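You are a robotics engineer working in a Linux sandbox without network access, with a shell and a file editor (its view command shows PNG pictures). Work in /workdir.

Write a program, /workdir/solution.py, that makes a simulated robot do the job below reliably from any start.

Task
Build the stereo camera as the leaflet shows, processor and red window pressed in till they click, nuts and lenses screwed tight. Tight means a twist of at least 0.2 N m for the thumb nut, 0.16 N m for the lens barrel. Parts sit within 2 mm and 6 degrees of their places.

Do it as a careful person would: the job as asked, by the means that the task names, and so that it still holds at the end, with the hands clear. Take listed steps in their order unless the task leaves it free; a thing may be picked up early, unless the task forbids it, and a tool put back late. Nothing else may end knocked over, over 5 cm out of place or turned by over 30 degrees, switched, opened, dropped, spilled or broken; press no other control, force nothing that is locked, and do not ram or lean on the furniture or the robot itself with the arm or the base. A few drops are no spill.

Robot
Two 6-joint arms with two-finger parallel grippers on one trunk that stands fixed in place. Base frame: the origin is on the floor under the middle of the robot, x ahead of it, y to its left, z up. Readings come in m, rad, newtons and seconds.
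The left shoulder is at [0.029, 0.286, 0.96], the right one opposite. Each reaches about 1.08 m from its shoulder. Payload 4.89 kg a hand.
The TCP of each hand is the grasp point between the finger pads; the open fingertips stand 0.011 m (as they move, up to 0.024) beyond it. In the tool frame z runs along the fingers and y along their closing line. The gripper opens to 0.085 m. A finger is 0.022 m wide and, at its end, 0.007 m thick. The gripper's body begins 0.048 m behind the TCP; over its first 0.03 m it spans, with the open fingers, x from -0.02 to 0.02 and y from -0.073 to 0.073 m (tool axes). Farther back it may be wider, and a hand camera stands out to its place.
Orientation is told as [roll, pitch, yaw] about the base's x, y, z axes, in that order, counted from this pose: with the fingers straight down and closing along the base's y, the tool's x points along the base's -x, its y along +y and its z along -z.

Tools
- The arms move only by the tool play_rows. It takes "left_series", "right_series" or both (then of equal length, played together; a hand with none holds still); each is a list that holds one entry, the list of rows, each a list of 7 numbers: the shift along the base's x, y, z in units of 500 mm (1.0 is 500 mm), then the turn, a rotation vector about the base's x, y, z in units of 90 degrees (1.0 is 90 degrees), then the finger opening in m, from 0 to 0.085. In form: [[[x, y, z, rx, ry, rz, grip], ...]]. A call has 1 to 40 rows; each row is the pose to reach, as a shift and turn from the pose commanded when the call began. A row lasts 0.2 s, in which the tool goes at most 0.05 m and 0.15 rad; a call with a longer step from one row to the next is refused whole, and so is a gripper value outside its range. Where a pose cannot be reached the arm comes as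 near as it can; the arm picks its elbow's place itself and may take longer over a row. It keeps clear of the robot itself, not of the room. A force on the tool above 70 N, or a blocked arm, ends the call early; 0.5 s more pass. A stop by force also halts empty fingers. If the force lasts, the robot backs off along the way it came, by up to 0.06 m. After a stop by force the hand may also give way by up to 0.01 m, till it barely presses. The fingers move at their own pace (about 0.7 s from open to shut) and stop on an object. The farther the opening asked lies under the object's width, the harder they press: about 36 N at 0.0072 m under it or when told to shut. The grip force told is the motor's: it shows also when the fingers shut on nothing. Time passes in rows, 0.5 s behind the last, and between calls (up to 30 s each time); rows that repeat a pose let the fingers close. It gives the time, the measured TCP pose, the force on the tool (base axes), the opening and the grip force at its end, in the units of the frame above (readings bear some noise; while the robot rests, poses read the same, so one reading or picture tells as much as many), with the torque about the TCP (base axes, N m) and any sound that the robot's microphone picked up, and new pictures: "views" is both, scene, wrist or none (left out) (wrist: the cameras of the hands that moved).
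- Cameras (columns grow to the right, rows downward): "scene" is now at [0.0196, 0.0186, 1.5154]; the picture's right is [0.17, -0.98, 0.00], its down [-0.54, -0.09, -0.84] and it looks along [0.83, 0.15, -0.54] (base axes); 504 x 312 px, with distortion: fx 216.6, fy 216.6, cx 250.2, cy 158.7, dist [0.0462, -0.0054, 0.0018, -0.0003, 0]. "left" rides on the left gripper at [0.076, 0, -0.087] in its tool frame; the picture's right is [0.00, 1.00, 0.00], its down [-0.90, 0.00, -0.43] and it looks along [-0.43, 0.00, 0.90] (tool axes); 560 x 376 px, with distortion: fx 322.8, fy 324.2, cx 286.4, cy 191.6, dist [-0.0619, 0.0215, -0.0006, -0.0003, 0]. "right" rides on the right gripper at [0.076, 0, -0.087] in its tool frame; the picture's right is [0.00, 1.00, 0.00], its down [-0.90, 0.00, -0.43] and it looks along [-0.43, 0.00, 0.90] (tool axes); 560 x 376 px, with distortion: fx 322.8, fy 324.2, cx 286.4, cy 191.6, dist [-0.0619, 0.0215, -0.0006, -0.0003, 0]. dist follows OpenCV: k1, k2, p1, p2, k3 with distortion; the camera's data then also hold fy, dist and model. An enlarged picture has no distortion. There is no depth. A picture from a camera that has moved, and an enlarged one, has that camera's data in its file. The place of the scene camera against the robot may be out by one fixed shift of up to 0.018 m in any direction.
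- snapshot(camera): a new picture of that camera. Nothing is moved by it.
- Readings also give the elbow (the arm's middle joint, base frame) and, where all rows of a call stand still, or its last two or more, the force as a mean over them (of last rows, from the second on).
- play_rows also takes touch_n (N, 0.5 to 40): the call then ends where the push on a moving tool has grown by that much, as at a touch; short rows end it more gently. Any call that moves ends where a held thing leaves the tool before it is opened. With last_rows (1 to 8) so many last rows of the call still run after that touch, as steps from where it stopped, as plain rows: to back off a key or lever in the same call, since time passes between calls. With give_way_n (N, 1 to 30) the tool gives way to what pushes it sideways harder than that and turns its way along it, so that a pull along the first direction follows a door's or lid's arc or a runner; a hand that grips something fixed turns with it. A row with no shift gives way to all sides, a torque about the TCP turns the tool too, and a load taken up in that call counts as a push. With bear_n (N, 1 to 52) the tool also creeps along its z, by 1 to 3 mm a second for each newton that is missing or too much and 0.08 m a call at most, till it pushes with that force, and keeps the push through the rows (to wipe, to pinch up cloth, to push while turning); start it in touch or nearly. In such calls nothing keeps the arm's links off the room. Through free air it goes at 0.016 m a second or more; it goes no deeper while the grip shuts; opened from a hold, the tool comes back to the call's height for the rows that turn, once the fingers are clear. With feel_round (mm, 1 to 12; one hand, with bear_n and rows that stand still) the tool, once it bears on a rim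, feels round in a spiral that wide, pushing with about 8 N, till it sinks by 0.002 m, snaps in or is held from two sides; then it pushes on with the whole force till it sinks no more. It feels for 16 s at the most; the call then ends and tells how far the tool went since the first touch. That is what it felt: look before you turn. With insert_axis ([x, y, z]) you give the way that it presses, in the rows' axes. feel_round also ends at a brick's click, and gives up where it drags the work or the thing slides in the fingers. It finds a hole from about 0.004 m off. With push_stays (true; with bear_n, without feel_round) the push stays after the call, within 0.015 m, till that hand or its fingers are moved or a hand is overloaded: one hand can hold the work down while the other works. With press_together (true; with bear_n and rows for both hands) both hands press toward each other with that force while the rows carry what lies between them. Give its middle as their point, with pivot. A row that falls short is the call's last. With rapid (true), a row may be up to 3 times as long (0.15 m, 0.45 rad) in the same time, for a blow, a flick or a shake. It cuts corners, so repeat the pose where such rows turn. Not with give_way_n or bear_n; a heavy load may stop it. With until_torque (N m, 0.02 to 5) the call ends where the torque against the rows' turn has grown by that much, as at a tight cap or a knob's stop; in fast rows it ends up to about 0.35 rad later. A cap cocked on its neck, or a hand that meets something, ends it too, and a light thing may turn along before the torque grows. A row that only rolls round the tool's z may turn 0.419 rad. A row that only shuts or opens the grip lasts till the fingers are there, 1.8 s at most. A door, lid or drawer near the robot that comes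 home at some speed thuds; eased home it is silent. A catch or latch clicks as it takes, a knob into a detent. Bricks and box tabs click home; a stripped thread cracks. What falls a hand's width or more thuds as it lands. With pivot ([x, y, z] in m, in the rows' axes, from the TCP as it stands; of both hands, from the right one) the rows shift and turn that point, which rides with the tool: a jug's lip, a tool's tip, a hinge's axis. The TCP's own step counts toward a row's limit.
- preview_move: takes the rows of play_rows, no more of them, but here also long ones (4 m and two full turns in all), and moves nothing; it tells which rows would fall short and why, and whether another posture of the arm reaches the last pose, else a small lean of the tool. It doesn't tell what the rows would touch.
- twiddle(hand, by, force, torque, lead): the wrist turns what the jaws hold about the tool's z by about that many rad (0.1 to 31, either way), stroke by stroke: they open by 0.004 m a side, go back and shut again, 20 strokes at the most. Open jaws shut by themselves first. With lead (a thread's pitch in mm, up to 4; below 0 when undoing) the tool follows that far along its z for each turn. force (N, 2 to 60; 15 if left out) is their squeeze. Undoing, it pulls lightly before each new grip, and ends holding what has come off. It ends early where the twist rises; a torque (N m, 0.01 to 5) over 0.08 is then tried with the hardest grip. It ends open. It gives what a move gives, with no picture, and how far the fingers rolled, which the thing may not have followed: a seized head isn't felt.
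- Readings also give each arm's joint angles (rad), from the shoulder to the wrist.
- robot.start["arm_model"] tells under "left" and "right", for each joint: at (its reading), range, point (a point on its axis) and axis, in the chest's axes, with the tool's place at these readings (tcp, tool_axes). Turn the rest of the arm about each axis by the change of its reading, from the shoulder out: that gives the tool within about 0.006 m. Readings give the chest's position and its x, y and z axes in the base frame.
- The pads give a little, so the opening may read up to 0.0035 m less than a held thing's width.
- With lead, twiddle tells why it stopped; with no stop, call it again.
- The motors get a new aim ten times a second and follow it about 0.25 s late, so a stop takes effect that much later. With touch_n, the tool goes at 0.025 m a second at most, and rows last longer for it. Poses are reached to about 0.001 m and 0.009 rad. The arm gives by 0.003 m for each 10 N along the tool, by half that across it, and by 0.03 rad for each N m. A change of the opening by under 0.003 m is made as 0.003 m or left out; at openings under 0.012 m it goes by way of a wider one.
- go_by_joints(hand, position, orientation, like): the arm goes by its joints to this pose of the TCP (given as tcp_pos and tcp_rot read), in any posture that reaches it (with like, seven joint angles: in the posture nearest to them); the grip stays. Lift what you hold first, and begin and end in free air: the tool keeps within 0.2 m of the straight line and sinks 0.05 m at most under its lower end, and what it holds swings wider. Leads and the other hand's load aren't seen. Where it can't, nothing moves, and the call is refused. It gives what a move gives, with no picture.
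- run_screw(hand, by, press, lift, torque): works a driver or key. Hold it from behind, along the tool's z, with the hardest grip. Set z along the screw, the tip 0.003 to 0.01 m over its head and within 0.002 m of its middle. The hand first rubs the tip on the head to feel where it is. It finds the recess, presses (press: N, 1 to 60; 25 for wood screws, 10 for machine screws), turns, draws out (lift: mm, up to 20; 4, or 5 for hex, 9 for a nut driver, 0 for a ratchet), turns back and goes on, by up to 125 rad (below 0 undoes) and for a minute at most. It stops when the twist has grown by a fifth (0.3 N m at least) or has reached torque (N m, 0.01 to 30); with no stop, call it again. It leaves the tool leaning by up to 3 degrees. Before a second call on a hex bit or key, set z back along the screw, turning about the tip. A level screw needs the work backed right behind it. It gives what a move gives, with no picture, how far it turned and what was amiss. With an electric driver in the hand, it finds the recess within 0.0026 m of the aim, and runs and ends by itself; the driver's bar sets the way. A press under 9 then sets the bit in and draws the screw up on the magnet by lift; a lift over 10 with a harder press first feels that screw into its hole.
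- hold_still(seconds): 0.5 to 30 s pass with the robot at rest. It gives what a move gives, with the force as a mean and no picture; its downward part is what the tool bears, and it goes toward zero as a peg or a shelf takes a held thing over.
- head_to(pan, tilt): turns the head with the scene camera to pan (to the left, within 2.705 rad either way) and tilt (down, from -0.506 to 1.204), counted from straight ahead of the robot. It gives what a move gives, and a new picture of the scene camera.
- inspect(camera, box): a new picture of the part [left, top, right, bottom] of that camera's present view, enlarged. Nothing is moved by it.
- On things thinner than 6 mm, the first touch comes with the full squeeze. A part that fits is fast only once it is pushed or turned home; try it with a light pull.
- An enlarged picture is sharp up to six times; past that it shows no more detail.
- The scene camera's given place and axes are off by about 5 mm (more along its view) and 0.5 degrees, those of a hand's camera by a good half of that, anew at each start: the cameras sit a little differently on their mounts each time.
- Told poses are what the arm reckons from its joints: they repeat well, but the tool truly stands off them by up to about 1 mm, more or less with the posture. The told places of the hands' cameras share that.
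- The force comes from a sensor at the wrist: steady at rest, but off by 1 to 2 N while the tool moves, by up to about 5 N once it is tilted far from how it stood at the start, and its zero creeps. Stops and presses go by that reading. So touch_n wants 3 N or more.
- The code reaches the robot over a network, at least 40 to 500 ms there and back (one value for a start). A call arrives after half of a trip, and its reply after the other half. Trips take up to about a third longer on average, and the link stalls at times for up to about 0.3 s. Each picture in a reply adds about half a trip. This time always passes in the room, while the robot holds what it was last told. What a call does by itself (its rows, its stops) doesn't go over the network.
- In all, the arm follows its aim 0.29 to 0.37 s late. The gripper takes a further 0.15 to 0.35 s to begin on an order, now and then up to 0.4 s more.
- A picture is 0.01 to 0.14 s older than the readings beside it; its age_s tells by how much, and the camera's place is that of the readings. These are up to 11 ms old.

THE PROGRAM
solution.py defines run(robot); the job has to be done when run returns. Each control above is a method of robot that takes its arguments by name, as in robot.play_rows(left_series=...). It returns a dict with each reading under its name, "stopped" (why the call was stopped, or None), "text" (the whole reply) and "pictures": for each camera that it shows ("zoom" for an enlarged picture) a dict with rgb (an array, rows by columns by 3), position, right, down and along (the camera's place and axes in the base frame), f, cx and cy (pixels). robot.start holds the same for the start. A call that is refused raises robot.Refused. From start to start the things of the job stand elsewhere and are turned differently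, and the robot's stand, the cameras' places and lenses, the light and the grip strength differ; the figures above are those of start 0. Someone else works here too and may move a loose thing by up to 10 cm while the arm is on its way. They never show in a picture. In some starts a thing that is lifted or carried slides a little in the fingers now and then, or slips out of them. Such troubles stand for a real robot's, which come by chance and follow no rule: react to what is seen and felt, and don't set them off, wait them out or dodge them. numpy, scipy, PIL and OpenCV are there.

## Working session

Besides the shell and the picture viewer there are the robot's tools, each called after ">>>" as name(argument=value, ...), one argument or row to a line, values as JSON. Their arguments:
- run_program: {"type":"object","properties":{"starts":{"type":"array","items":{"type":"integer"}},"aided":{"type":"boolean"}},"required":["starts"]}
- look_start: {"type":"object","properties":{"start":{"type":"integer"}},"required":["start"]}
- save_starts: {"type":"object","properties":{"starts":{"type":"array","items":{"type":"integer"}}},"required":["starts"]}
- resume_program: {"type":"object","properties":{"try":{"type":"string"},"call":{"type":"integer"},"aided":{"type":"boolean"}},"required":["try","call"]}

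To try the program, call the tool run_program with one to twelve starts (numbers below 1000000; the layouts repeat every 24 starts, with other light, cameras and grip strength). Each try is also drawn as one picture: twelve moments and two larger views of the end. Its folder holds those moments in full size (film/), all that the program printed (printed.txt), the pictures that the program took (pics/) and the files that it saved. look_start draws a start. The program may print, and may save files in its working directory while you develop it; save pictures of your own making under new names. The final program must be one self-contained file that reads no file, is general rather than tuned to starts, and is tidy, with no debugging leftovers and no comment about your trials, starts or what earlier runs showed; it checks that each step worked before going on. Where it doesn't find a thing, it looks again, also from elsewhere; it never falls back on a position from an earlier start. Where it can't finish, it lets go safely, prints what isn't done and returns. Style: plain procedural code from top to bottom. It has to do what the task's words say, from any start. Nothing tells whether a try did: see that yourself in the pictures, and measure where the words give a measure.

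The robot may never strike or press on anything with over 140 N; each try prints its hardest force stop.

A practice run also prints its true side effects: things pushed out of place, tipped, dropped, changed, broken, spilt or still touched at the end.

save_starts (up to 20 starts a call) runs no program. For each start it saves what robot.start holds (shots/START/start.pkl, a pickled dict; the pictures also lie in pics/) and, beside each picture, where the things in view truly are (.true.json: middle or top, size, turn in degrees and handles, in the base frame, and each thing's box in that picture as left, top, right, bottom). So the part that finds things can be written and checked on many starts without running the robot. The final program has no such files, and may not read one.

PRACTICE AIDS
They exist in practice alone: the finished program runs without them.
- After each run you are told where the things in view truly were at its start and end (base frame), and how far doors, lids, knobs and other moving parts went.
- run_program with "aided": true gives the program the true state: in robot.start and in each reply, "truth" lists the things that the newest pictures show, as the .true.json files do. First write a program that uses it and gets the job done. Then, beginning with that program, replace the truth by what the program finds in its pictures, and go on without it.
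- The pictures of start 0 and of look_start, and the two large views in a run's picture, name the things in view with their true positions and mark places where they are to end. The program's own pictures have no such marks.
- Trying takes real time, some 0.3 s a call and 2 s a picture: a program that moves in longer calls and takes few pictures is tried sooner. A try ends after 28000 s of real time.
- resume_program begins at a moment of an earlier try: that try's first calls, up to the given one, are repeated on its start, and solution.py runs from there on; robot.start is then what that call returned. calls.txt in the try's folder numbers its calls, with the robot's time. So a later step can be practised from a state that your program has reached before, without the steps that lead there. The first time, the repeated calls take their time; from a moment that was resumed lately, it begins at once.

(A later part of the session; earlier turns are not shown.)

>>> run_program(
  starts=[3,9],
  aided=true,
)

```text
start 3: the program ran to its end; ended at 471 s after 211 calls; force stops 0; side effects: none; picture: runs/014_start3/film.png
truly, at the start (base frame, m): back plate middle [0.795, 0.145, 0.752], turned -90.0 degrees; sensor board middle [0.677, 0.44, 0.747], turned 17.0 degrees; filter cell middle [0.989, 0.306, 0.747], turned -62.0 degrees; sensor board middle [0.691, 0.167, 0.747], turned 3.0 degrees; filter cell middle [0.711, 0.027, 0.747], turned -72.0 degrees; dot projector middle [0.765, -0.109, 0.752], turned -92.0 degrees; front cover middle [0.949, 0.121, 0.757], turned 91.0 degrees; processor module middle [0.859, 0.23, 0.749], turned -12.0 degrees; thumb nut middle [0.763, 0.432, 0.747], turned -146.0 degrees; thumb nut middle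 [0.679, 0.088, 0.747], turned -37.0 degrees; projector window middle [0.877, -0.073, 0.748], turned -173.0 degrees; lens barrel middle [0.747, 0.506, 0.756], turned 140.0 degrees; lens barrel middle [0.771, -0.179, 0.756], turned 130.0 degrees
truly, at the end (base frame, m): back plate middle [0.795, 0.145, 0.752], turned -90.0 degrees; sensor board middle [0.677, 0.44, 0.747], turned 17.0 degrees; filter cell middle [0.989, 0.306, 0.747], turned -62.0 degrees; sensor board middle [0.691, 0.167, 0.747], turned 3.0 degrees; filter cell middle [0.711, 0.027, 0.747], turned -72.0 degrees; dot projector middle [0.765, -0.109, 0.752], turned -92.0 degrees; front cover middle [0.949, 0.121, 0.757], turned 91.0 degrees; processor module middle [0.859, 0.23, 0.749], turned -12.0 degrees; thumb nut middle [0.763, 0.432, 0.747], turned -146.0 degrees; thumb nut middle [0.679, 0.088, 0.747], turned -37.0 degrees; projector window middle [0.877, -0.073, 0.748], turned -173.0 degrees; lens barrel middle [0.747, 0.506, 0.756], turned 140.0 degrees; lens barrel middle [0.771, -0.179, 0.756], turned 130.0 degrees; leaflet middle [1.126, 0.072, 0.873], turned -93.0 degrees
13 things
(0.05, 'a') rms 0.60 max 0.93 z 0.44
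(0.05, 'b') rms 0.60 max 0.99 z 0.35
(0.05, 'c') rms 0.62 max 0.96 z 0.35
(0.3, 'a') rms 0.39 max 0.61 z 0.33
(0.3, 'b') rms 0.38 max 0.58 z 0.22
(0.3, 'c') rms 0.37 max 0.59 z 0.15
(0.6, 'a') rms 0.45 max 0.75 z 0.31
(0.6, 'b') rms 0.47 max 0.88 z 0.25
(0.6, 'c') rms 0.47 max 1.01 z 0.24
(1.0, 'a') rms 0.50 max 0.89 z 0.27
(1.0, 'b') rms 0.59 max 1.17 z 0.37
(1.0, 'c') rms 0.52 max 0.84 z 0.24

start 9: the program ran to its end; ended at 436 s after 212 calls; force stops 0; side effects: none; picture: runs/014_start9/film.png
truly, at the start (base frame, m): back plate middle [0.741, 0.107, 0.752], turned 108.0 degrees; sensor board middle [0.658, 0.349, 0.747], turned 149.0 degrees; filter cell middle [0.707, -0.108, 0.747], turned 146.0 degrees; sensor board middle [0.716, -0.256, 0.747], turned 27.0 degrees; filter cell middle [0.762, -0.065, 0.747], turned 15.0 degrees; dot projector middle [0.687, -0.168, 0.752], turned -116.0 degrees; front cover middle [0.943, 0.31, 0.757], turned -71.0 degrees; processor module middle [0.799, 0.437, 0.749], turned 163.0 degrees; thumb nut middle [0.744, 0.393, 0.747], turned -108.0 degrees; thumb nut middle [0.634, 0.072, 0.747], turned 158.0 degrees; projector window middle [0.853, -0.178, 0.748], turned 58.0 degrees; lens barrel middle [0.727, 0.298, 0.756], turned 163.0 degrees; lens barrel middle [0.964, 0.127, 0.756], turned 47.0 degrees
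truly, at the end (base frame, m): back plate middle [0.741, 0.107, 0.752], turned 108.0 degrees; sensor board middle [0.658, 0.349, 0.747], turned 149.0 degrees; filter cell middle [0.707, -0.108, 0.747], turned 146.0 degrees; sensor board middle [0.716, -0.256, 0.747], turned 27.0 degrees; filter cell middle [0.762, -0.065, 0.747], turned 15.0 degrees; dot projector middle [0.687, -0.168, 0.752], turned -116.0 degrees; front cover middle [0.943, 0.31, 0.757], turned -71.0 degrees; processor module middle [0.799, 0.437, 0.749], turned 163.0 degrees; thumb nut middle [0.744, 0.393, 0.747], turned -108.0 degrees; thumb nut middle [0.634, 0.072, 0.747], turned 158.0 degrees; projector window middle [0.853, -0.178, 0.748], turned 58.0 degrees; lens barrel middle [0.727, 0.298, 0.756], turned 163.0 degrees; lens barrel middle [0.964, 0.127, 0.756], turned 47.0 degrees; leaflet middle [1.16, 0.033, 0.873], turned -90.0 degrees
13 things
(0.05, 'a') rms 0.48 max 0.74 z 0.56
(0.05, 'b') rms 0.55 max 0.79 z 0.31
(0.05, 'c') rms 0.52 max 0.78 z 0.28
(0.3, 'a') rms 0.45 max 1.09 z 0.28
(0.3, 'b') rms 0.37 max 0.85 z 0.23
(0.3, 'c') rms 0.38 max 0.66 z 0.31
(0.6, 'a') rms 0.44 max 0.93 z 0.27
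(0.6, 'b') rms 0.55 max 0.99 z 0.20
(0.6, 'c') rms 0.45 max 0.84 z 0.37
(1.0, 'a') rms 0.31 max 0.52 z 0.35
(1.0, 'b') rms 0.53 max 0.81 z 0.47
(1.0, 'c') rms 0.43 max 0.68 z 0.42
```

```bash
cd /workdir; ls; ls src dev runs; wc -l src/*.py dev/*.py
```

```text
dev
mos.py
pics
runs
shots
solution.py
src
start0
dev:
core.py
e1.py
e2.py
e3.py
e4.py
g_finger.py
g_fit.py
g_parts.py
g_plate.py
g_plate2.py
handeye.pkl
lib0.py
mk.py
mont.py
ortho.py
set_barrel.pkl
set_board.pkl
set_cell.pkl
set_cover.pkl
set_module.pkl
set_nut.pkl
set_plate.pkl
set_projector.pkl
set_window.pkl
vs.py
x1.py
x1a.py
x1b.py
x2.py

runs:
002_start1
003_start2
004_start2
005_start3
006_start3
007_start3
007_start5
007_start6
007_start8
008_start0
008_start4
008_start5
008_start6
009_start2
010_start2
011_start2
012_start2
013_start2
014_start3
014_start9

src:
00_head.py
10_models.py
20_vision.py
30_arm.py
40_look.py
50_plan.py
   96 src/00_head.py
  160 src/10_models.py
   86 src/20_vision.py
   86 src/30_arm.py
   63 src/40_look.py
  100 src/50_plan.py
  150 dev/core.py
   37 dev/e1.py
   70 dev/e2.py
   26 dev/e3.py
   39 dev/e4.py
   59 dev/g_finger.py
   74 dev/g_fit.py
   18 dev/g_parts.py
   57 dev/g_plate.py
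   28 dev/g_plate2.py
   40 dev/lib0.py
    6 dev/mk.py
   16 dev/mont.py
   15 dev/ortho.py
    9 dev/vs.py
  152 dev/x1.py
   18 dev/x1a.py
   11 dev/x1b.py
   13 dev/x2.py
 1429 total
```

```bash
cd /workdir; cat src/00_head.py src/10_models.py
```

```text
"""Builds the stereo camera of the leaflet.

Lengths are in mm, angles in rad, and a pose is a 4 x 4 matrix in the robot's base frame.
"""
import cv2
import numpy as np
from numpy import pi
from numpy.linalg import inv, norm
from scipy.ndimage import gaussian_filter1d
from scipy.spatial.transform import Rotation

X, Y, Z = np.eye(3)
DOWN = np.diag([-1.0, 1.0, -1.0, 1.0])
SIDES = {"left": 1, "right": -1}

bench = {}      # the robot, its newest readings and what is known of the table
hands = {}      # for each hand: its camera, the opening asked of it and what it holds
things = []     # the parts that were found: kind, pose and whether they are built in


class Setback(Exception):
    """A step did not go as it should."""


# ---------------------------------------------------------------- Geometry

def frame(shift=(0, 0, 0), turn=(0, 0, 0)):
    pose = np.eye(4)
    pose[:3, :3] = Rotation.from_rotvec(turn).as_matrix()
    pose[:3, 3] = shift
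    return pose


def carry(pose, points):
    return np.asarray(points, float) @ pose[:3, :3].T + pose[:3, 3]


def twist(pose):
    """The shift and the rotation vector of a pose."""
    return np.r_[pose[:3, 3], Rotation.from_matrix(pose[:3, :3]).as_rotvec()]


def raised(pose, height):
    return frame(height * Z) @ pose


def yaw_of(pose):
    return np.arctan2(pose[1, 0], pose[0, 0])


def tilt_of(pose):
    return np.arccos(min(pose[2, 2], 1.0))


def wrap(angle):
    return (angle + pi) % (2 * pi) - pi


def grid(spans, step):
    """The points of a grid that reaches so far to either side along each axis."""
    axes = [step * np.arange(-(span // step), span // step + 1) for span in spans]
    return np.stack(np.meshgrid(*axes), -1).reshape(-1, len(spans))


def block(sx, sy, low, high, at=(0, 0), radius=0):
    """An upright convex solid, as the planes that bound it: a box, grown sideways by a radius."""
    angles = np.arange(16) * pi / 8
    normals = np.column_stack([np.cos(angles), np.sin(angles)])
    reach = np.abs(normals) @ [sx / 2, sy / 2] + radius + normals @ at
    walls = np.column_stack([normals, np.zeros(16), -reach])
    return np.vstack([walls, [0, 0, 1, -high], [0, 0, -1, low]])


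def drum(radius, low, high, at=(0, 0)):
    return block(0, 0, low, high, at, radius)


def posed(solids, pose, grow=0):
    return np.asarray(solids) @ inv(pose) - [0, 0, 0, grow]


def heights_over(solids, points):
    """For each solid, plane and point: how far the point lies outside the plane."""
    return solids[..., :3] @ points.T + solids[..., 3:]


def hidden(points, eye, solids):
    """Which points the solids hide from the eye."""
    start = heights_over(solids, points)
    change = heights_over(solids, eye[None]) - start
    crossing = -start / np.where(np.abs(change) < 1e-9, 1e-9, change)
    enter = np.where(change <= -1e-9, crossing, 0).max(1)
    leave = np.where(change > -1e-9, crossing, 1).min(1)
    return (enter < leave).any(0)


# ---------------------------------------------------------------- What the parts look like
# An edge is sampled as rows of five vectors: the point, the edge's direction, the way out of the
# part, the way it has to face the camera to be seen, and the tint that is stronger inside than outside.

LIGHT = np.ones(3) / 3
DARK = -LIGHT
RED = np.array([1, -1, 0])
GOLD = np.array([0.7, 0.3, -1])
GREEN = np.array([-1, 1.5, -0.7])
BLUE = np.array([-1, -0.2, 1.1])
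PURPLE = np.array([0.4, -1.1, 0.6])
VIOLET = np.array([-0.3, -0.9, 1])
GREY = np.array([1.2, -1.4, 0.5])
REDDER, GREENER, BLUER = np.eye(3)
NEAR, FAR = 1, -1


def ring(radius, z, tint, at=(0, 0), side=0, hole=False):
    count = int(np.clip(5 * radius, 20, 60))
    angles = (np.arange(count) + 0.5) * 2 * pi / count
    radial = np.column_stack([np.cos(angles), np.sin(angles), np.zeros(count)])
    out = -radial if hole else radial
    return np.stack([radial * radius + [*at, z], np.cross(Z, radial), out, side * out, np.tile(tint, (count, 1))], 1)


def line(start, end, out, tint, side=0, step=2.0):
    start, end = np.array(start, float), np.array(end, float)
    length = norm(end - start)
    count = max(2, round(length / step))
    points = start + np.outer((np.arange(count) + 0.5) / count, end - start)
    vectors = (end - start) / length, out, side * out, tint
    return np.stack([points, *(np.tile(vector, (count, 1)) for vector in vectors)], 1)


def rectangle(sx, sy, z, tint, at=(0, 0), side=0, step=2.0, trim=1.0):
    lines = []
    for out, along, across, length in ((X, Y, sx, sy), (-X, Y, sx, sy), (Y, X, sy, sx), (-Y, X, sy, sx)):
        middle, half = [*at, z] + out * across / 2, along * (length / 2 - trim)
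        lines.append(line(middle - half, middle + half, out, tint, side, step))
    return np.concatenate(lines)


def plate_edges():
    edges = [rectangle(257.7, 57, 9, GREY, step=4, trim=3),
             ring(10.48, 17.2, DARK, (18, 0), FAR), ring(10.48, 10, DARK, (18, 0), NEAR),
             rectangle(18, 32, 11.25, DARK, (-19, 0), FAR), rectangle(18, 32, 10, DARK, (-19, 0), NEAR)]
    for s in (1, -1):
        edges += [rectangle(30.3, 30.3, 11.1, VIOLET, (55 * s, 0), FAR, trim=3),
                  rectangle(30.3, 30.3, 10, DARK, (55 * s, 0), NEAR, trim=3)]
        for z, side in ((10, NEAR), (16.35, FAR)):
            edges += [line((13.7 * s - 19, -10, z), (13.7 * s - 19, 10, z), s * X, DARK, side),
                      line((-24, 21.7 * s, z), (-14, 21.7 * s, z), s * Y, DARK, side)]
    return edges


def plate_solids():
    solids = [block(258, 58, 0, 9), drum(10.5, 9, 17.2, (18, 0))]
    for s in (1, -1):
        solids += [drum(3, 9, 24, (113 * s, 0)), block(2.2, 23, 9, 16.3, (12.6 * s - 19, 0)),
                   block(13, 2.2, 9, 16.3, (-19, 20.6 * s))]
        solids += [drum(1.5, 9, 18, (x + 16.5 * s, 16.5 * s)) for x in (55, -55)]
    return solids


def processor_edges():
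    edges = [rectangle(22.37, 37.8, 1.6, PURPLE, side=FAR), rectangle(22.37, 37.8, 0, PURPLE, side=NEAR)]
    for fin in range(-2, 3):
        for s in (1, -1):
            x = 3.57 * fin + 0.82 * s
            tint, side, step = (PURPLE, FAR, 2) if abs(fin + s) == 3 else (REDDER, 0, 4)
            edges += [line((x, -11, 18.15), (x, 11, 18.15), s * X, tint, side, step),
                      line((3.57 * fin - 0.4, 13 * s, 18.15), (3.57 * fin + 0.4, 13 * s, 18.15), s * Y, PURPLE, FAR)]
    return edges


def cover_edges():
    edges = [rectangle(160.2, 53.4, 27.9, BLUE, side=FAR, step=5, trim=4),
             rectangle(159.2, 52.3, 0, BLUE, side=NEAR, step=5, trim=4)]
    for x, outer, inner, top in ((55, 16.74, 12.6, 34.5), (-55, 16.74, 12.6, 34.5), (18, 10.94, 7.18, 31.5)):
        edges += [ring(outer, top, REDDER, (x, 0)), ring(inner, top - 0.6, REDDER, (x, 0), NEAR, hole=True),
                  ring(inner + 0.4, top, REDDER, (x, 0), FAR, hole=True)]
    for s in (1, -1):
        edges.append(ring(3.53, 4.3, BLUER, (113 * s, 0), hole=True))
        for z, side in ((4.3, FAR), (0, NEAR)):
            edges.append(line((127 * s, -12, z), (127 * s, 12, z), s * X, BLUE, side))
            edges += [line((90 * s, 13.9 * t, z), (125 * s, 13.9 * t, z), t * Y, BLUE, side, 3) for t in (1, -1)]
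    return edges


def part(name, edges, solids, radius, height, period, width, grip_at, grip_yaws=np.arange(24) * pi / 12):
    """The period is the turn after which the part is the same again: 0 for a round one. It is held
    across its width, with the fingertips at the height grip_at and the tool at one of the yaws."""
    return {"name": name, "edges": np.concatenate(edges), "solids": np.array(solids), "radius": radius,
            "height": height, "period": period, "width": width, "grip_at": grip_at, "grip_yaws": grip_yaws}


PARTS = {
    "plate": part("back plate", plate_edges(), plate_solids(), 132, 24, 2 * pi, 58, 2, (0, pi)),
    "processor": part("processor", processor_edges(), [block(22, 38, 0, 1.6), block(16, 26, 0, 18)],
                      22, 18.5, pi, 16, 7.5, (pi / 2, -pi / 2)),
    "projector": part("dot projector",
                      [ring(7.07, 22.5, GOLD, side=FAR), ring(6.98, 0.2, GOLD, side=NEAR),
                       ring(3.97, 24.1, GOLD, hole=True)],
                      [drum(7, 0, 24)], 7, 24, 0, 14, 10),
    "board": part("sensor board",
                  [rectangle(40.63, 40.63, 1.6, GREEN, side=FAR), rectangle(40.83, 40.83, 0, GREEN, side=NEAR),
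                   ring(12.5, 13.1, -GREENER, side=FAR), ring(12.5, 1.6, -GREENER, side=NEAR),
                   ring(3.1, 1.65, RED, (16.53, 16.53)), ring(3.1, 1.65, RED, (-16.53, -16.53))],
                  [block(41, 41, 0, 1.6), drum(12.5, 0, 13.4)], 29, 13.6, pi, 25, 4),
    "filter": part("filter cell",
                   [ring(9.06, 12.75, RED, side=FAR), ring(8.96, 0.56, RED, side=NEAR),
                    ring(6.55, 13.4, RED, hole=True)],
                   [drum(9, 0, 13.5)], 9, 14, 0, 18, 7),
    "cover": part("front cover", cover_edges(),
                  [block(160, 54, 0, 28.5), block(254, 28, 0, 4.3), drum(16.7, 0, 34.5, (55, 0)),
                   drum(16.7, 0, 34.5, (-55, 0)), drum(11, 0, 31.5, (18, 0))],
                  128, 35, 2 * pi, 54, 8, (0, pi)),
    "nut": part("thumb nut",
                [ring(12.24, 15.18, GREY, side=FAR), ring(12.82, 14.8, GREY, side=NEAR),
                 ring(3.49, 15, LIGHT, side=FAR, hole=True), ring(3.49, 14.6, LIGHT, side=NEAR, hole=True)],
                [drum(8, 0, 5), drum(12.8, 5, 14.8)], 13, 15, 0, 25.5, 4),
    "window": part("red window",
                   [ring(11.03, 14.3, RED, side=FAR), ring(11, 3.82, RED, side=NEAR), ring(6.98, 16.1, RED, hole=True)],
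                   [drum(7, 0, 4), drum(11, 4, 15)], 11, 16, 0, 22, 7),
    "lens": part("lens barrel",
                 [ring(15.4, 32.7, DARK, side=FAR), ring(15.96, 6, DARK, side=NEAR),
                  ring(15.73, 28.95, LIGHT, side=NEAR), ring(15.73, 30.45, DARK, side=NEAR)],
                 [drum(12.5, 0, 6), drum(16, 6, 27), drum(15.4, 6, 32.7)], 16.5, 33, 0, 32.6, 17.5),
}


def tip_reach(opening):
    """How far the fingertips stand beyond the TCP."""
    return np.interp(opening, [20, 40, 60, 72, 85], [24.2, 22.6, 19.0, 15.7, 10.95])


def finger_edges(opening):
    tip, inner = tip_reach(opening), opening / 2
    edges = []
    for s in (1, -1):
        edges += [line((10.95, s * (inner + 1.55), tip - 36), (10.95, s * (inner + 1.55), tip - 8), -s * Y, LIGHT),
                  line((10.95, s * (inner + 6.58), tip - 33), (10.95, s * (inner + 6.58), tip - 13), s * Y, LIGHT),
                  line((-10.95, s * inner, tip - 36), (-10.95, s * inner, tip - 8), -s * Y, DARK),
                  line((-4, s * inner, tip), (4, s * inner, tip), -s * Y, DARK, step=1.3),
                  line((9.5, s * (inner + 1.5), tip - 1.28), (9.5, s * (inner + 5.8), tip - 1.28), Z, DARK, step=0.5),
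                  line((10.95, s * (inner + 2.2), tip - 37.4), (10.95, s * (inner + 5.8), tip - 37.4), -Z, LIGHT,
                       step=0.7)]
    return np.concatenate(edges)


def finger_boxes(opening):
    """The fingers and their knuckles, as boxes from corner to corner in the tool's frame."""
    tip, inner = tip_reach(opening), opening / 2
    return [((-width, s * inner, tip - back), (width, s * (inner + thick), tip - front))
            for width, thick, front, back in ((11, 6.5, 0, 6.5), (11, 13, 6.5, 38), (14, 27, 38, 65)) for s in (1, -1)]


BODY_BOXES = [((-20, -73, -78), (20, 73, -48)), ((-45, -45, -200), (45, 45, -78)), ((40, -30, -130), (100, 30, -72))]
```

```bash
cd /workdir; cat src/20_vision.py src/30_arm.py
```

```text
# ---------------------------------------------------------------- Measuring a part by its edges

def project(view, points):
    """Where points show in a view, and how far off they are."""
    seen = carry(inv(view["pose"]), points)
    depth = np.maximum(seen[..., 2], 1.0)
    return view["centre"] + view["f"] * seen[..., :2] / depth[..., None], depth


def sample(image, at):
    return cv2.remap(image, at.astype(np.float32), None, cv2.INTER_LINEAR, borderMode=cv2.BORDER_REPLICATE)


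def outline(edges, pose, view):
    """Where the edges show in a view, and the outward normal of each there."""
    at, along, out = (project(view, carry(pose, edges[:, 0] + step))[0]
                      for step in (0, 0.1 * edges[:, 1], 0.1 * edges[:, 2]))
    normal = (along - at)[:, ::-1] * [1, -1]
    normal *= (np.sign(np.sum(normal * (out - at), 1)) / (norm(normal, axis=1) + 1e-12))[:, None]
    return at, normal


def in_sight(edges, pose, view, solids):
    """The edges that face the camera, lie in the picture and are not behind one of the solids."""
    points, eye = carry(pose, edges[:, 0]), view["pose"][:3, 3]
    rays = (eye - points) @ pose[:3, :3]
    facing = np.sum(edges[:, 3] * rays, 1) > 0.03 * norm(rays, axis=1)
    at = project(view, points)[0]
    inside = np.all((at > 6) & (at < np.array(view["image"].shape[1::-1]) - 7), 1)
    return edges[(facing | ~edges[:, 3].any(1)) & inside & ~hidden(points, eye, solids)]


def search(sights, poses, shifts, grain):
    """Of these poses, each moved by each shift, the one whose edges agree best with the views."""
    scores = np.tile(-0.3 * norm(shifts, axis=1), (len(poses), 1))
    for view, edges in sights:
        scale = view["f"] / project(view, carry(poses[0], edges[:, 0].mean(0)))[1]
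        image = cv2.GaussianBlur(view["image"], (0, 0), max(0.4 * grain * scale, 0.3))
        for score, pose in zip(scores, poses):
            across = outline(edges, pose, view)[1] * max(0.7 * grain * scale, 1)
            at = project(view, carry(pose, edges[:, 0]) + shifts[:, None])[0]
            contrast = sample(image, at - across) - sample(image, at + across)
            score += np.tanh(np.einsum("snc,nc->sn", contrast, edges[:, 4]) / 25).sum(1)
    best_pose, best_shift = np.unravel_index(scores.argmax(), scores.shape)
    return frame(shifts[best_shift]) @ poses[best_pose]


def match(view, edges, pose, reach):
    """Looks across each edge for its step in the picture: gives the points, their pixels and their normals."""
    at, normal = outline(edges, pose, view)
    span = reach * view["f"] / np.median(project(view, carry(pose, edges[:, 0]))[1])
    steps = 0.5 * np.arange(-int(2 * span) - 5, int(2 * span) + 6)
    profiles = np.einsum("nsc,nc->ns", sample(view["image"], at[:, None] + steps[:, None] * normal[:, None]),
                         edges[:, 4])
    slope = -8 * gaussian_filter1d(profiles, 2.0, axis=1, order=1, mode="nearest")
    before, here, after = slope[:, :-2], slope[:, 1:-1], slope[:, 2:]
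    merit = np.where((here >= before) & (here > after), here, 0) * np.exp(-0.5 * (steps[1:-1] / (0.8 * span + 1)) ** 2)
    offset = steps[1:-1] + 0.25 * (before - after) / np.minimum(before - 2 * here + after, -1e-9)
    offset = np.take_along_axis(offset, merit.argmax(1)[:, None], 1)
    found = merit.max(1) > 3
    return edges[found, 0], (at + offset * normal)[found], normal[found]


def fit(sights, pose, slack, prior):
    """Fits the pose to the views, within the slack (three shifts, three turns) of the prior one.
    Gives the pose and the share of the edges that were found where it puts them."""
    slack = np.array(slack, float)
    for reach in (1.5, 1.0, 0.6, 0.4):
        matches = [(view, *match(view, edges, pose, reach)) for view, edges in sights]
        for _ in range(4):
            slopes, misses = [], []
            for view, points, pixels, normals in matches:
                to_camera = inv(view["pose"]) @ pose
                seen = carry(to_camera, points)
                ray = seen[:, :2] / seen[:, 2:]
                misses.append(np.sum((ray - (pixels - view["centre"]) / view["f"]) * normals, 1) * seen[:, 2])
                push = np.column_stack([normals, -np.sum(normals * ray, 1)]) @ to_camera[:3, :3]
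                slopes.append(np.hstack([push, np.cross(points, push)]))
            slopes, misses = np.concatenate(slopes), np.concatenate(misses)
            weighted = slopes.T / (0.3 * (1 + (4 * misses / reach) ** 2)) ** 2
            step = np.linalg.solve(weighted @ slopes + np.diag(slack ** -2),
                                   -weighted @ misses - twist(inv(prior) @ pose) / slack ** 2)
            pose = pose @ frame(step[:3], step[3:])
    return pose, np.sum(np.abs(misses) < 0.3) / sum(len(edges) for _, edges in sights)


# ---------------------------------------------------------------- Moving the arms

def call(control, **arguments):
    reply = getattr(bench["robot"], control)(**arguments)
    if "left_tcp_pos" in reply:
        bench["readings"] = reply
        for hand, state in hands.items():
            if state["load"]:
                state["load"]["pose"] = tool(hand) @ state["in_hand"]
    return reply


def reading(hand, name):
    return np.array(bench["readings"][f"{hand}_{name}"], float)


def gap_of(hand):
    return 1000 * reading(hand, "opening")


def tool(hand):
    turn = Rotation.from_euler("xyz", reading(hand, "tcp_rot")).as_rotvec()
    return frame(1000 * reading(hand, "tcp_pos"), turn) @ DOWN


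def aim(hand):
    """The pose last commanded, from which rows are counted."""
    return hands[hand]["aim"]


def posture(hand, pose):
    """For a pose of the tool: how far the arm stays short of its full stretch, its heading and the wrist's roll."""
    wrist = carry(pose, -242 * Z) - hands[hand]["shoulder"]
    heading = np.arctan2(wrist[1], wrist[0]) + SIDES[hand] * np.arcsin(134 / max(norm(wrist[:2]), 134))
    across = np.array([-np.sin(heading), np.cos(heading), 0])
    link = np.cross(pose[:3, 2], across)
    link /= norm(link)
    stretch = norm(wrist - 100 * link - (wrist @ across) * across)
    return 816.8 - stretch, heading, np.arctan2(-link @ pose[:3, 1], -link @ pose[:3, 0])


def coordinates(hand, pose):
    """A pose as place, lean and yaw, with the yaw counted the way that the wrist can get there."""
    axis = np.cross(-Z, pose[:3, 2])
    lean = axis * np.arccos(min(-pose[2, 2], 1.0)) / (norm(axis) + 1e-12)
    _, heading, roll = posture(hand, pose)
    yaw = heading + roll + wrap(yaw_of(frame(turn=-lean) @ pose @ DOWN) - heading - roll)
    return np.r_[pose[:3, 3], lean, yaw]


def play(hand, poses, **options):
    """Takes the tool through the poses, a row each."""
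    start = aim(hand)
    rows = [[*(pose - start)[:3, 3] / 500, *twist(pose @ inv(start))[3:] / (pi / 2), hands[hand]["opening"] / 1000]
            for pose in poses]
    reply = call("play_rows", **{f"{hand}_series": [rows]}, **options)
    told, real, stopped = poses[-1].copy(), tool(hand), reply["stopped"]
    if norm(twist(told @ inv(real))[3:]) > 0.03 or stopped and "row's line" not in stopped:
        told = real
    miss = (real - told)[:3, 3]
    told[:3, 3] += miss * np.where(np.abs(miss) > 1.3, 1, GAIN[0])
    hands[hand]["aim"] = told
    return reply


GAIN=[0.3]
def move(hand, goal, pace=45, **options):
    """Goes straight to the goal, by at most pace mm a row, and tells whether nothing stopped it."""
    start, end = coordinates(hand, aim(hand)), coordinates(hand, goal)
    way = end - start
    count = int(max(norm(way[:3]) / pace, (norm(way[3:6]) + abs(way[6])) / 0.13)) + 1
    speeds = np.r_[0.25, 0.6, np.ones(count - 1), 0.5, 0.15] if count > 1 and pace > 10 else np.ones(count)
    stations = start + np.outer(np.r_[np.cumsum(speeds) / speeds.sum(), 1], way)
    poses = [frame(station[:3], station[3:6]) @ frame(turn=station[6] * Z) @ DOWN for station in stations]
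    calls = int(max(len(poses) / 40, abs(way[6]) / 2.4)) + 1
    for rows in np.array_split(np.array(poses), calls):
        if play(hand, rows, **options)["stopped"]:
            return False
    return True


def set_fingers(hand, opening):
    hands[hand]["opening"] = float(np.clip(opening, 0, 85))
    play(hand, [aim(hand)] * 3)
```

```bash
cd /workdir; cat src/40_look.py src/50_plan.py
```

```text
# ---------------------------------------------------------------- Looking closely

def camera_of(hand):
    return {"pose": tool(hand) @ hands[hand]["mount"], "f": hands[hand]["f"], "centre": hands[hand]["centre"]}


def zoom(hand, point, radius):
    """An enlarged view from the hand's camera that shows at least the radius around the point."""
    camera, size = camera_of(hand), hands[hand]["size"]
    at, depth = project(camera, point)
    half = size * np.clip(radius * camera["f"] / depth / size[1], 1 / 12, 1 / 2)
    at = np.clip(at, half, size - half)
    picture = call("inspect", camera=hand, box=[int(edge) for edge in (*at - half, *at + half)])["pictures"]["zoom"]
    return {"image": cv2.GaussianBlur(picture["rgb"].astype(np.float32), (0, 0), 0.8), "pose": camera["pose"],
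            "f": picture["f"], "centre": np.array([picture["cx"], picture["cy"]])}


def calibrate(hand):
    """Finds how the camera really sits on the hand, from where it sees the open fingers."""
    pose, edges = tool(hand), finger_edges(gap_of(hand))
    views = [zoom(hand, carry(pose, (0, 46 * s, -8)), 24) for s in (1, -1)]
    sights = [(view, in_sight(edges, pose, view, np.zeros((0, 1, 4)))) for view in views]
    shifts = grid((8, 8, 16), 1) @ views[0]["pose"][:3, :3].T
    seen = search([(view, edges[::2]) for view, edges in sights], [pose], shifts, 1)
    seen, share = fit(sights, seen, (10, 10, 10, 0.01, 0.01, 0.01), seen)
    if share < 0.7:
        raise Setback(f"the {hand} camera does not show the fingers clearly")
    hands[hand]["mount"] = inv(seen) @ views[0]["pose"]


def solids_around(*but):
    solids = [posed(PARTS[thing["kind"]]["solids"], thing["pose"]) for thing in things
              if not any(thing is other for other in but)]
    return np.concatenate([np.zeros((0, 18, 4)), *solids])


def sighting(hand, thing, pose, view):
    """The view, with those edges of the thing that it should show."""
    model = PARTS[thing["kind"]]
    fingers = [block(abs(b[0] - a[0]), abs(b[1] - a[1]), a[2], b[2], ((a[0] + b[0]) / 2, (a[1] + b[1]) / 2))
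               for a, b in finger_boxes(gap_of(hand))]
    solids = [posed(model["solids"], pose, -0.7), posed(solids_around(thing), np.eye(4), 1.2),
              posed(fingers, tool(hand), 0.7)]
    return view, in_sight(model["edges"], pose, view, np.concatenate(solids))


def measure(hand, thing, views, slack, span=0, swing=0):
    """Fits the thing's pose to the views, after a search of span mm and swing rad around where it is expected.
    Gives the pose and the share of the edges that bear it out."""
    pose = thing["pose"]
    for grain in (2, 1, 0):
        sights = [sighting(hand, thing, pose, view) for view in views]
        sights = [(view, edges) for view, edges in sights if len(edges) > 5]
        if not sights:
            return pose, 0
        if grain and span > 2 * (grain - 1):
            step = grain / max(norm(edges[:, 0, :2], axis=1).max() for _, edges in sights)
            poses = [pose @ frame(turn=turn * Z) for turn in grid([swing], step)]
            pose = search([(view, edges[::grain]) for view, edges in sights], poses, grid((span, span, 0), grain), grain)
            span, swing = min(span, 2), min(swing, step)
    return fit(sights, pose, slack, pose)


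# ---------------------------------------------------------------- Choosing hand, hold and way

FINGER_ROOM = 16    # how much wider than a part the fingers come down around it
RELEASE_ROOM = 6    # and how much wider they open to let go of it


def box_points(boxes, step):
    return np.concatenate([np.stack(np.meshgrid(*(np.linspace(a, b, int(abs(b - a) / step) + 2)
                                                  for a, b in zip(*box))), -1).reshape(-1, 3) for box in boxes])


def gaps(points, solids):
    """How far each solid lies from the nearest of the points."""
    return heights_over(solids, points).max(1).min(1)


def strain(hand, pose, opening, solids):
    """How awkward a pose of the tool is: infinite where the arm can't take it or the hand would touch something."""
    slack, _, roll = posture(hand, pose)
    slack = min(slack, posture(hand, raised(pose, 60))[0])
    if slack < 4 or abs(roll) > 2.85:
        return np.inf
    boxes = finger_boxes(opening)
    points = carry(pose, np.vstack([box_points(boxes[:2], 4), box_points(boxes[2:], 8), box_points(BODY_BOXES, 15)]))
    points = points[points[:, 2] < bench["table"] + 90]
    room = gaps(points, solids[gaps(pose[None, :3, 3], solids) < 150])
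    if np.any(room < 0.5) or points[:, 2].min() < bench["table"] + 1:
        return np.inf
    return 0.5 * abs(roll) + 20 / slack + np.sum(6 / (room[room < 12] + 2) - 6 / 14)


def holds(kind, lean=0.0):
    """The poses of the tool, in the part's frame, with which it can hold the part."""
    model = PARTS[kind]
    fingertip = frame((-7 * np.sign(lean), 0, tip_reach(model["width"]))) @ DOWN
    height = model["grip_at"] + 4 * np.sin(abs(lean))
    return [frame(height * Z, yaw * Z) @ frame(turn=lean * Y) @ fingertip for yaw in model["grip_yaws"]]


def alike(kind, pose):
    """The poses in which the part is the same as in this one."""
    return [pose @ frame(turn=turn * Z) for turn in np.arange(0, 2 * pi - 0.01, PARTS[kind]["period"] or pi / 12)]


def best_way(thing, start, goal):
    """The least awkward way to take the thing from start to goal with one hand: (cost, hand, hold, goal)."""
    kind, solids, ways = thing["kind"], solids_around(thing), []
    width = PARTS[kind]["width"]
    for hand in SIDES:
        takes = sorted(((strain(hand, start @ hold, width + FINGER_ROOM, solids), hold) for hold in holds(kind)),
                       key=lambda take: take[0])
        for cost, hold in takes[:4 if PARTS[kind]["period"] == 0 else None]:
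            if cost < np.inf:
                ways += [(cost + strain(hand, end @ hold, width + RELEASE_ROOM, solids)
                          + 0.15 * abs(coordinates(hand, end @ hold) - coordinates(hand, start @ hold))[6],
                          hand, hold, end) for end in alike(kind, goal)]
    return min(ways, key=lambda way: way[0], default=(np.inf, None, None, None))


def clear_height(hand, goal):
    """The height of the TCP at which the hand and its load pass over all that is on the way to the goal."""
    start, load = tool(hand), hands[hand]["load"]
    way = np.linspace(start[:2, 3], goal[:2, 3], 30)
    reach = max(70, PARTS[load["kind"]]["radius"] + 25 if load else 0)
    tops = [thing["pose"][2, 3] + PARTS[thing["kind"]]["height"] for thing in things if thing is not load
            and norm(way - thing["pose"][:2, 3], axis=1).min() < reach + PARTS[thing["kind"]]["radius"]]
    hang = start[2, 3] - load["pose"][2, 3] if load else 25
    return max(tops + [bench["table"] + 10]) + hang + (12 if load else 30)


def go(hand, goal, pace=45):
    """A move through free air, which nothing should stop."""
    if not move(hand, goal, pace):
        raise Setback(f"the {hand} arm was stopped: {bench['readings']['stopped']}")


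def travel(hand, goal):
    """Goes up, across and down to the goal, after the other arm has made room."""
    other = next(side for side in SIDES if side != hand)
    if hands[other]["out"]:
        park(other)
    hands[hand]["out"] = True
    cross(hand, goal)


def cross(hand, goal):
    start, level = aim(hand), clear_height(hand, goal)
    pace = 24 if hands[hand]["load"] else 45
    if start[2, 3] < level - 1:
        go(hand, raised(start, level - start[2, 3]), pace)
    if goal[2, 3] < level - 1:
        go(hand, raised(goal, level - goal[2, 3]), pace)
    go(hand, goal, pace)


def park(hand):
    cross(hand, frame((470, 430 * SIDES[hand], bench["table"] + 230)) @ DOWN)
    hands[hand]["out"] = False
```

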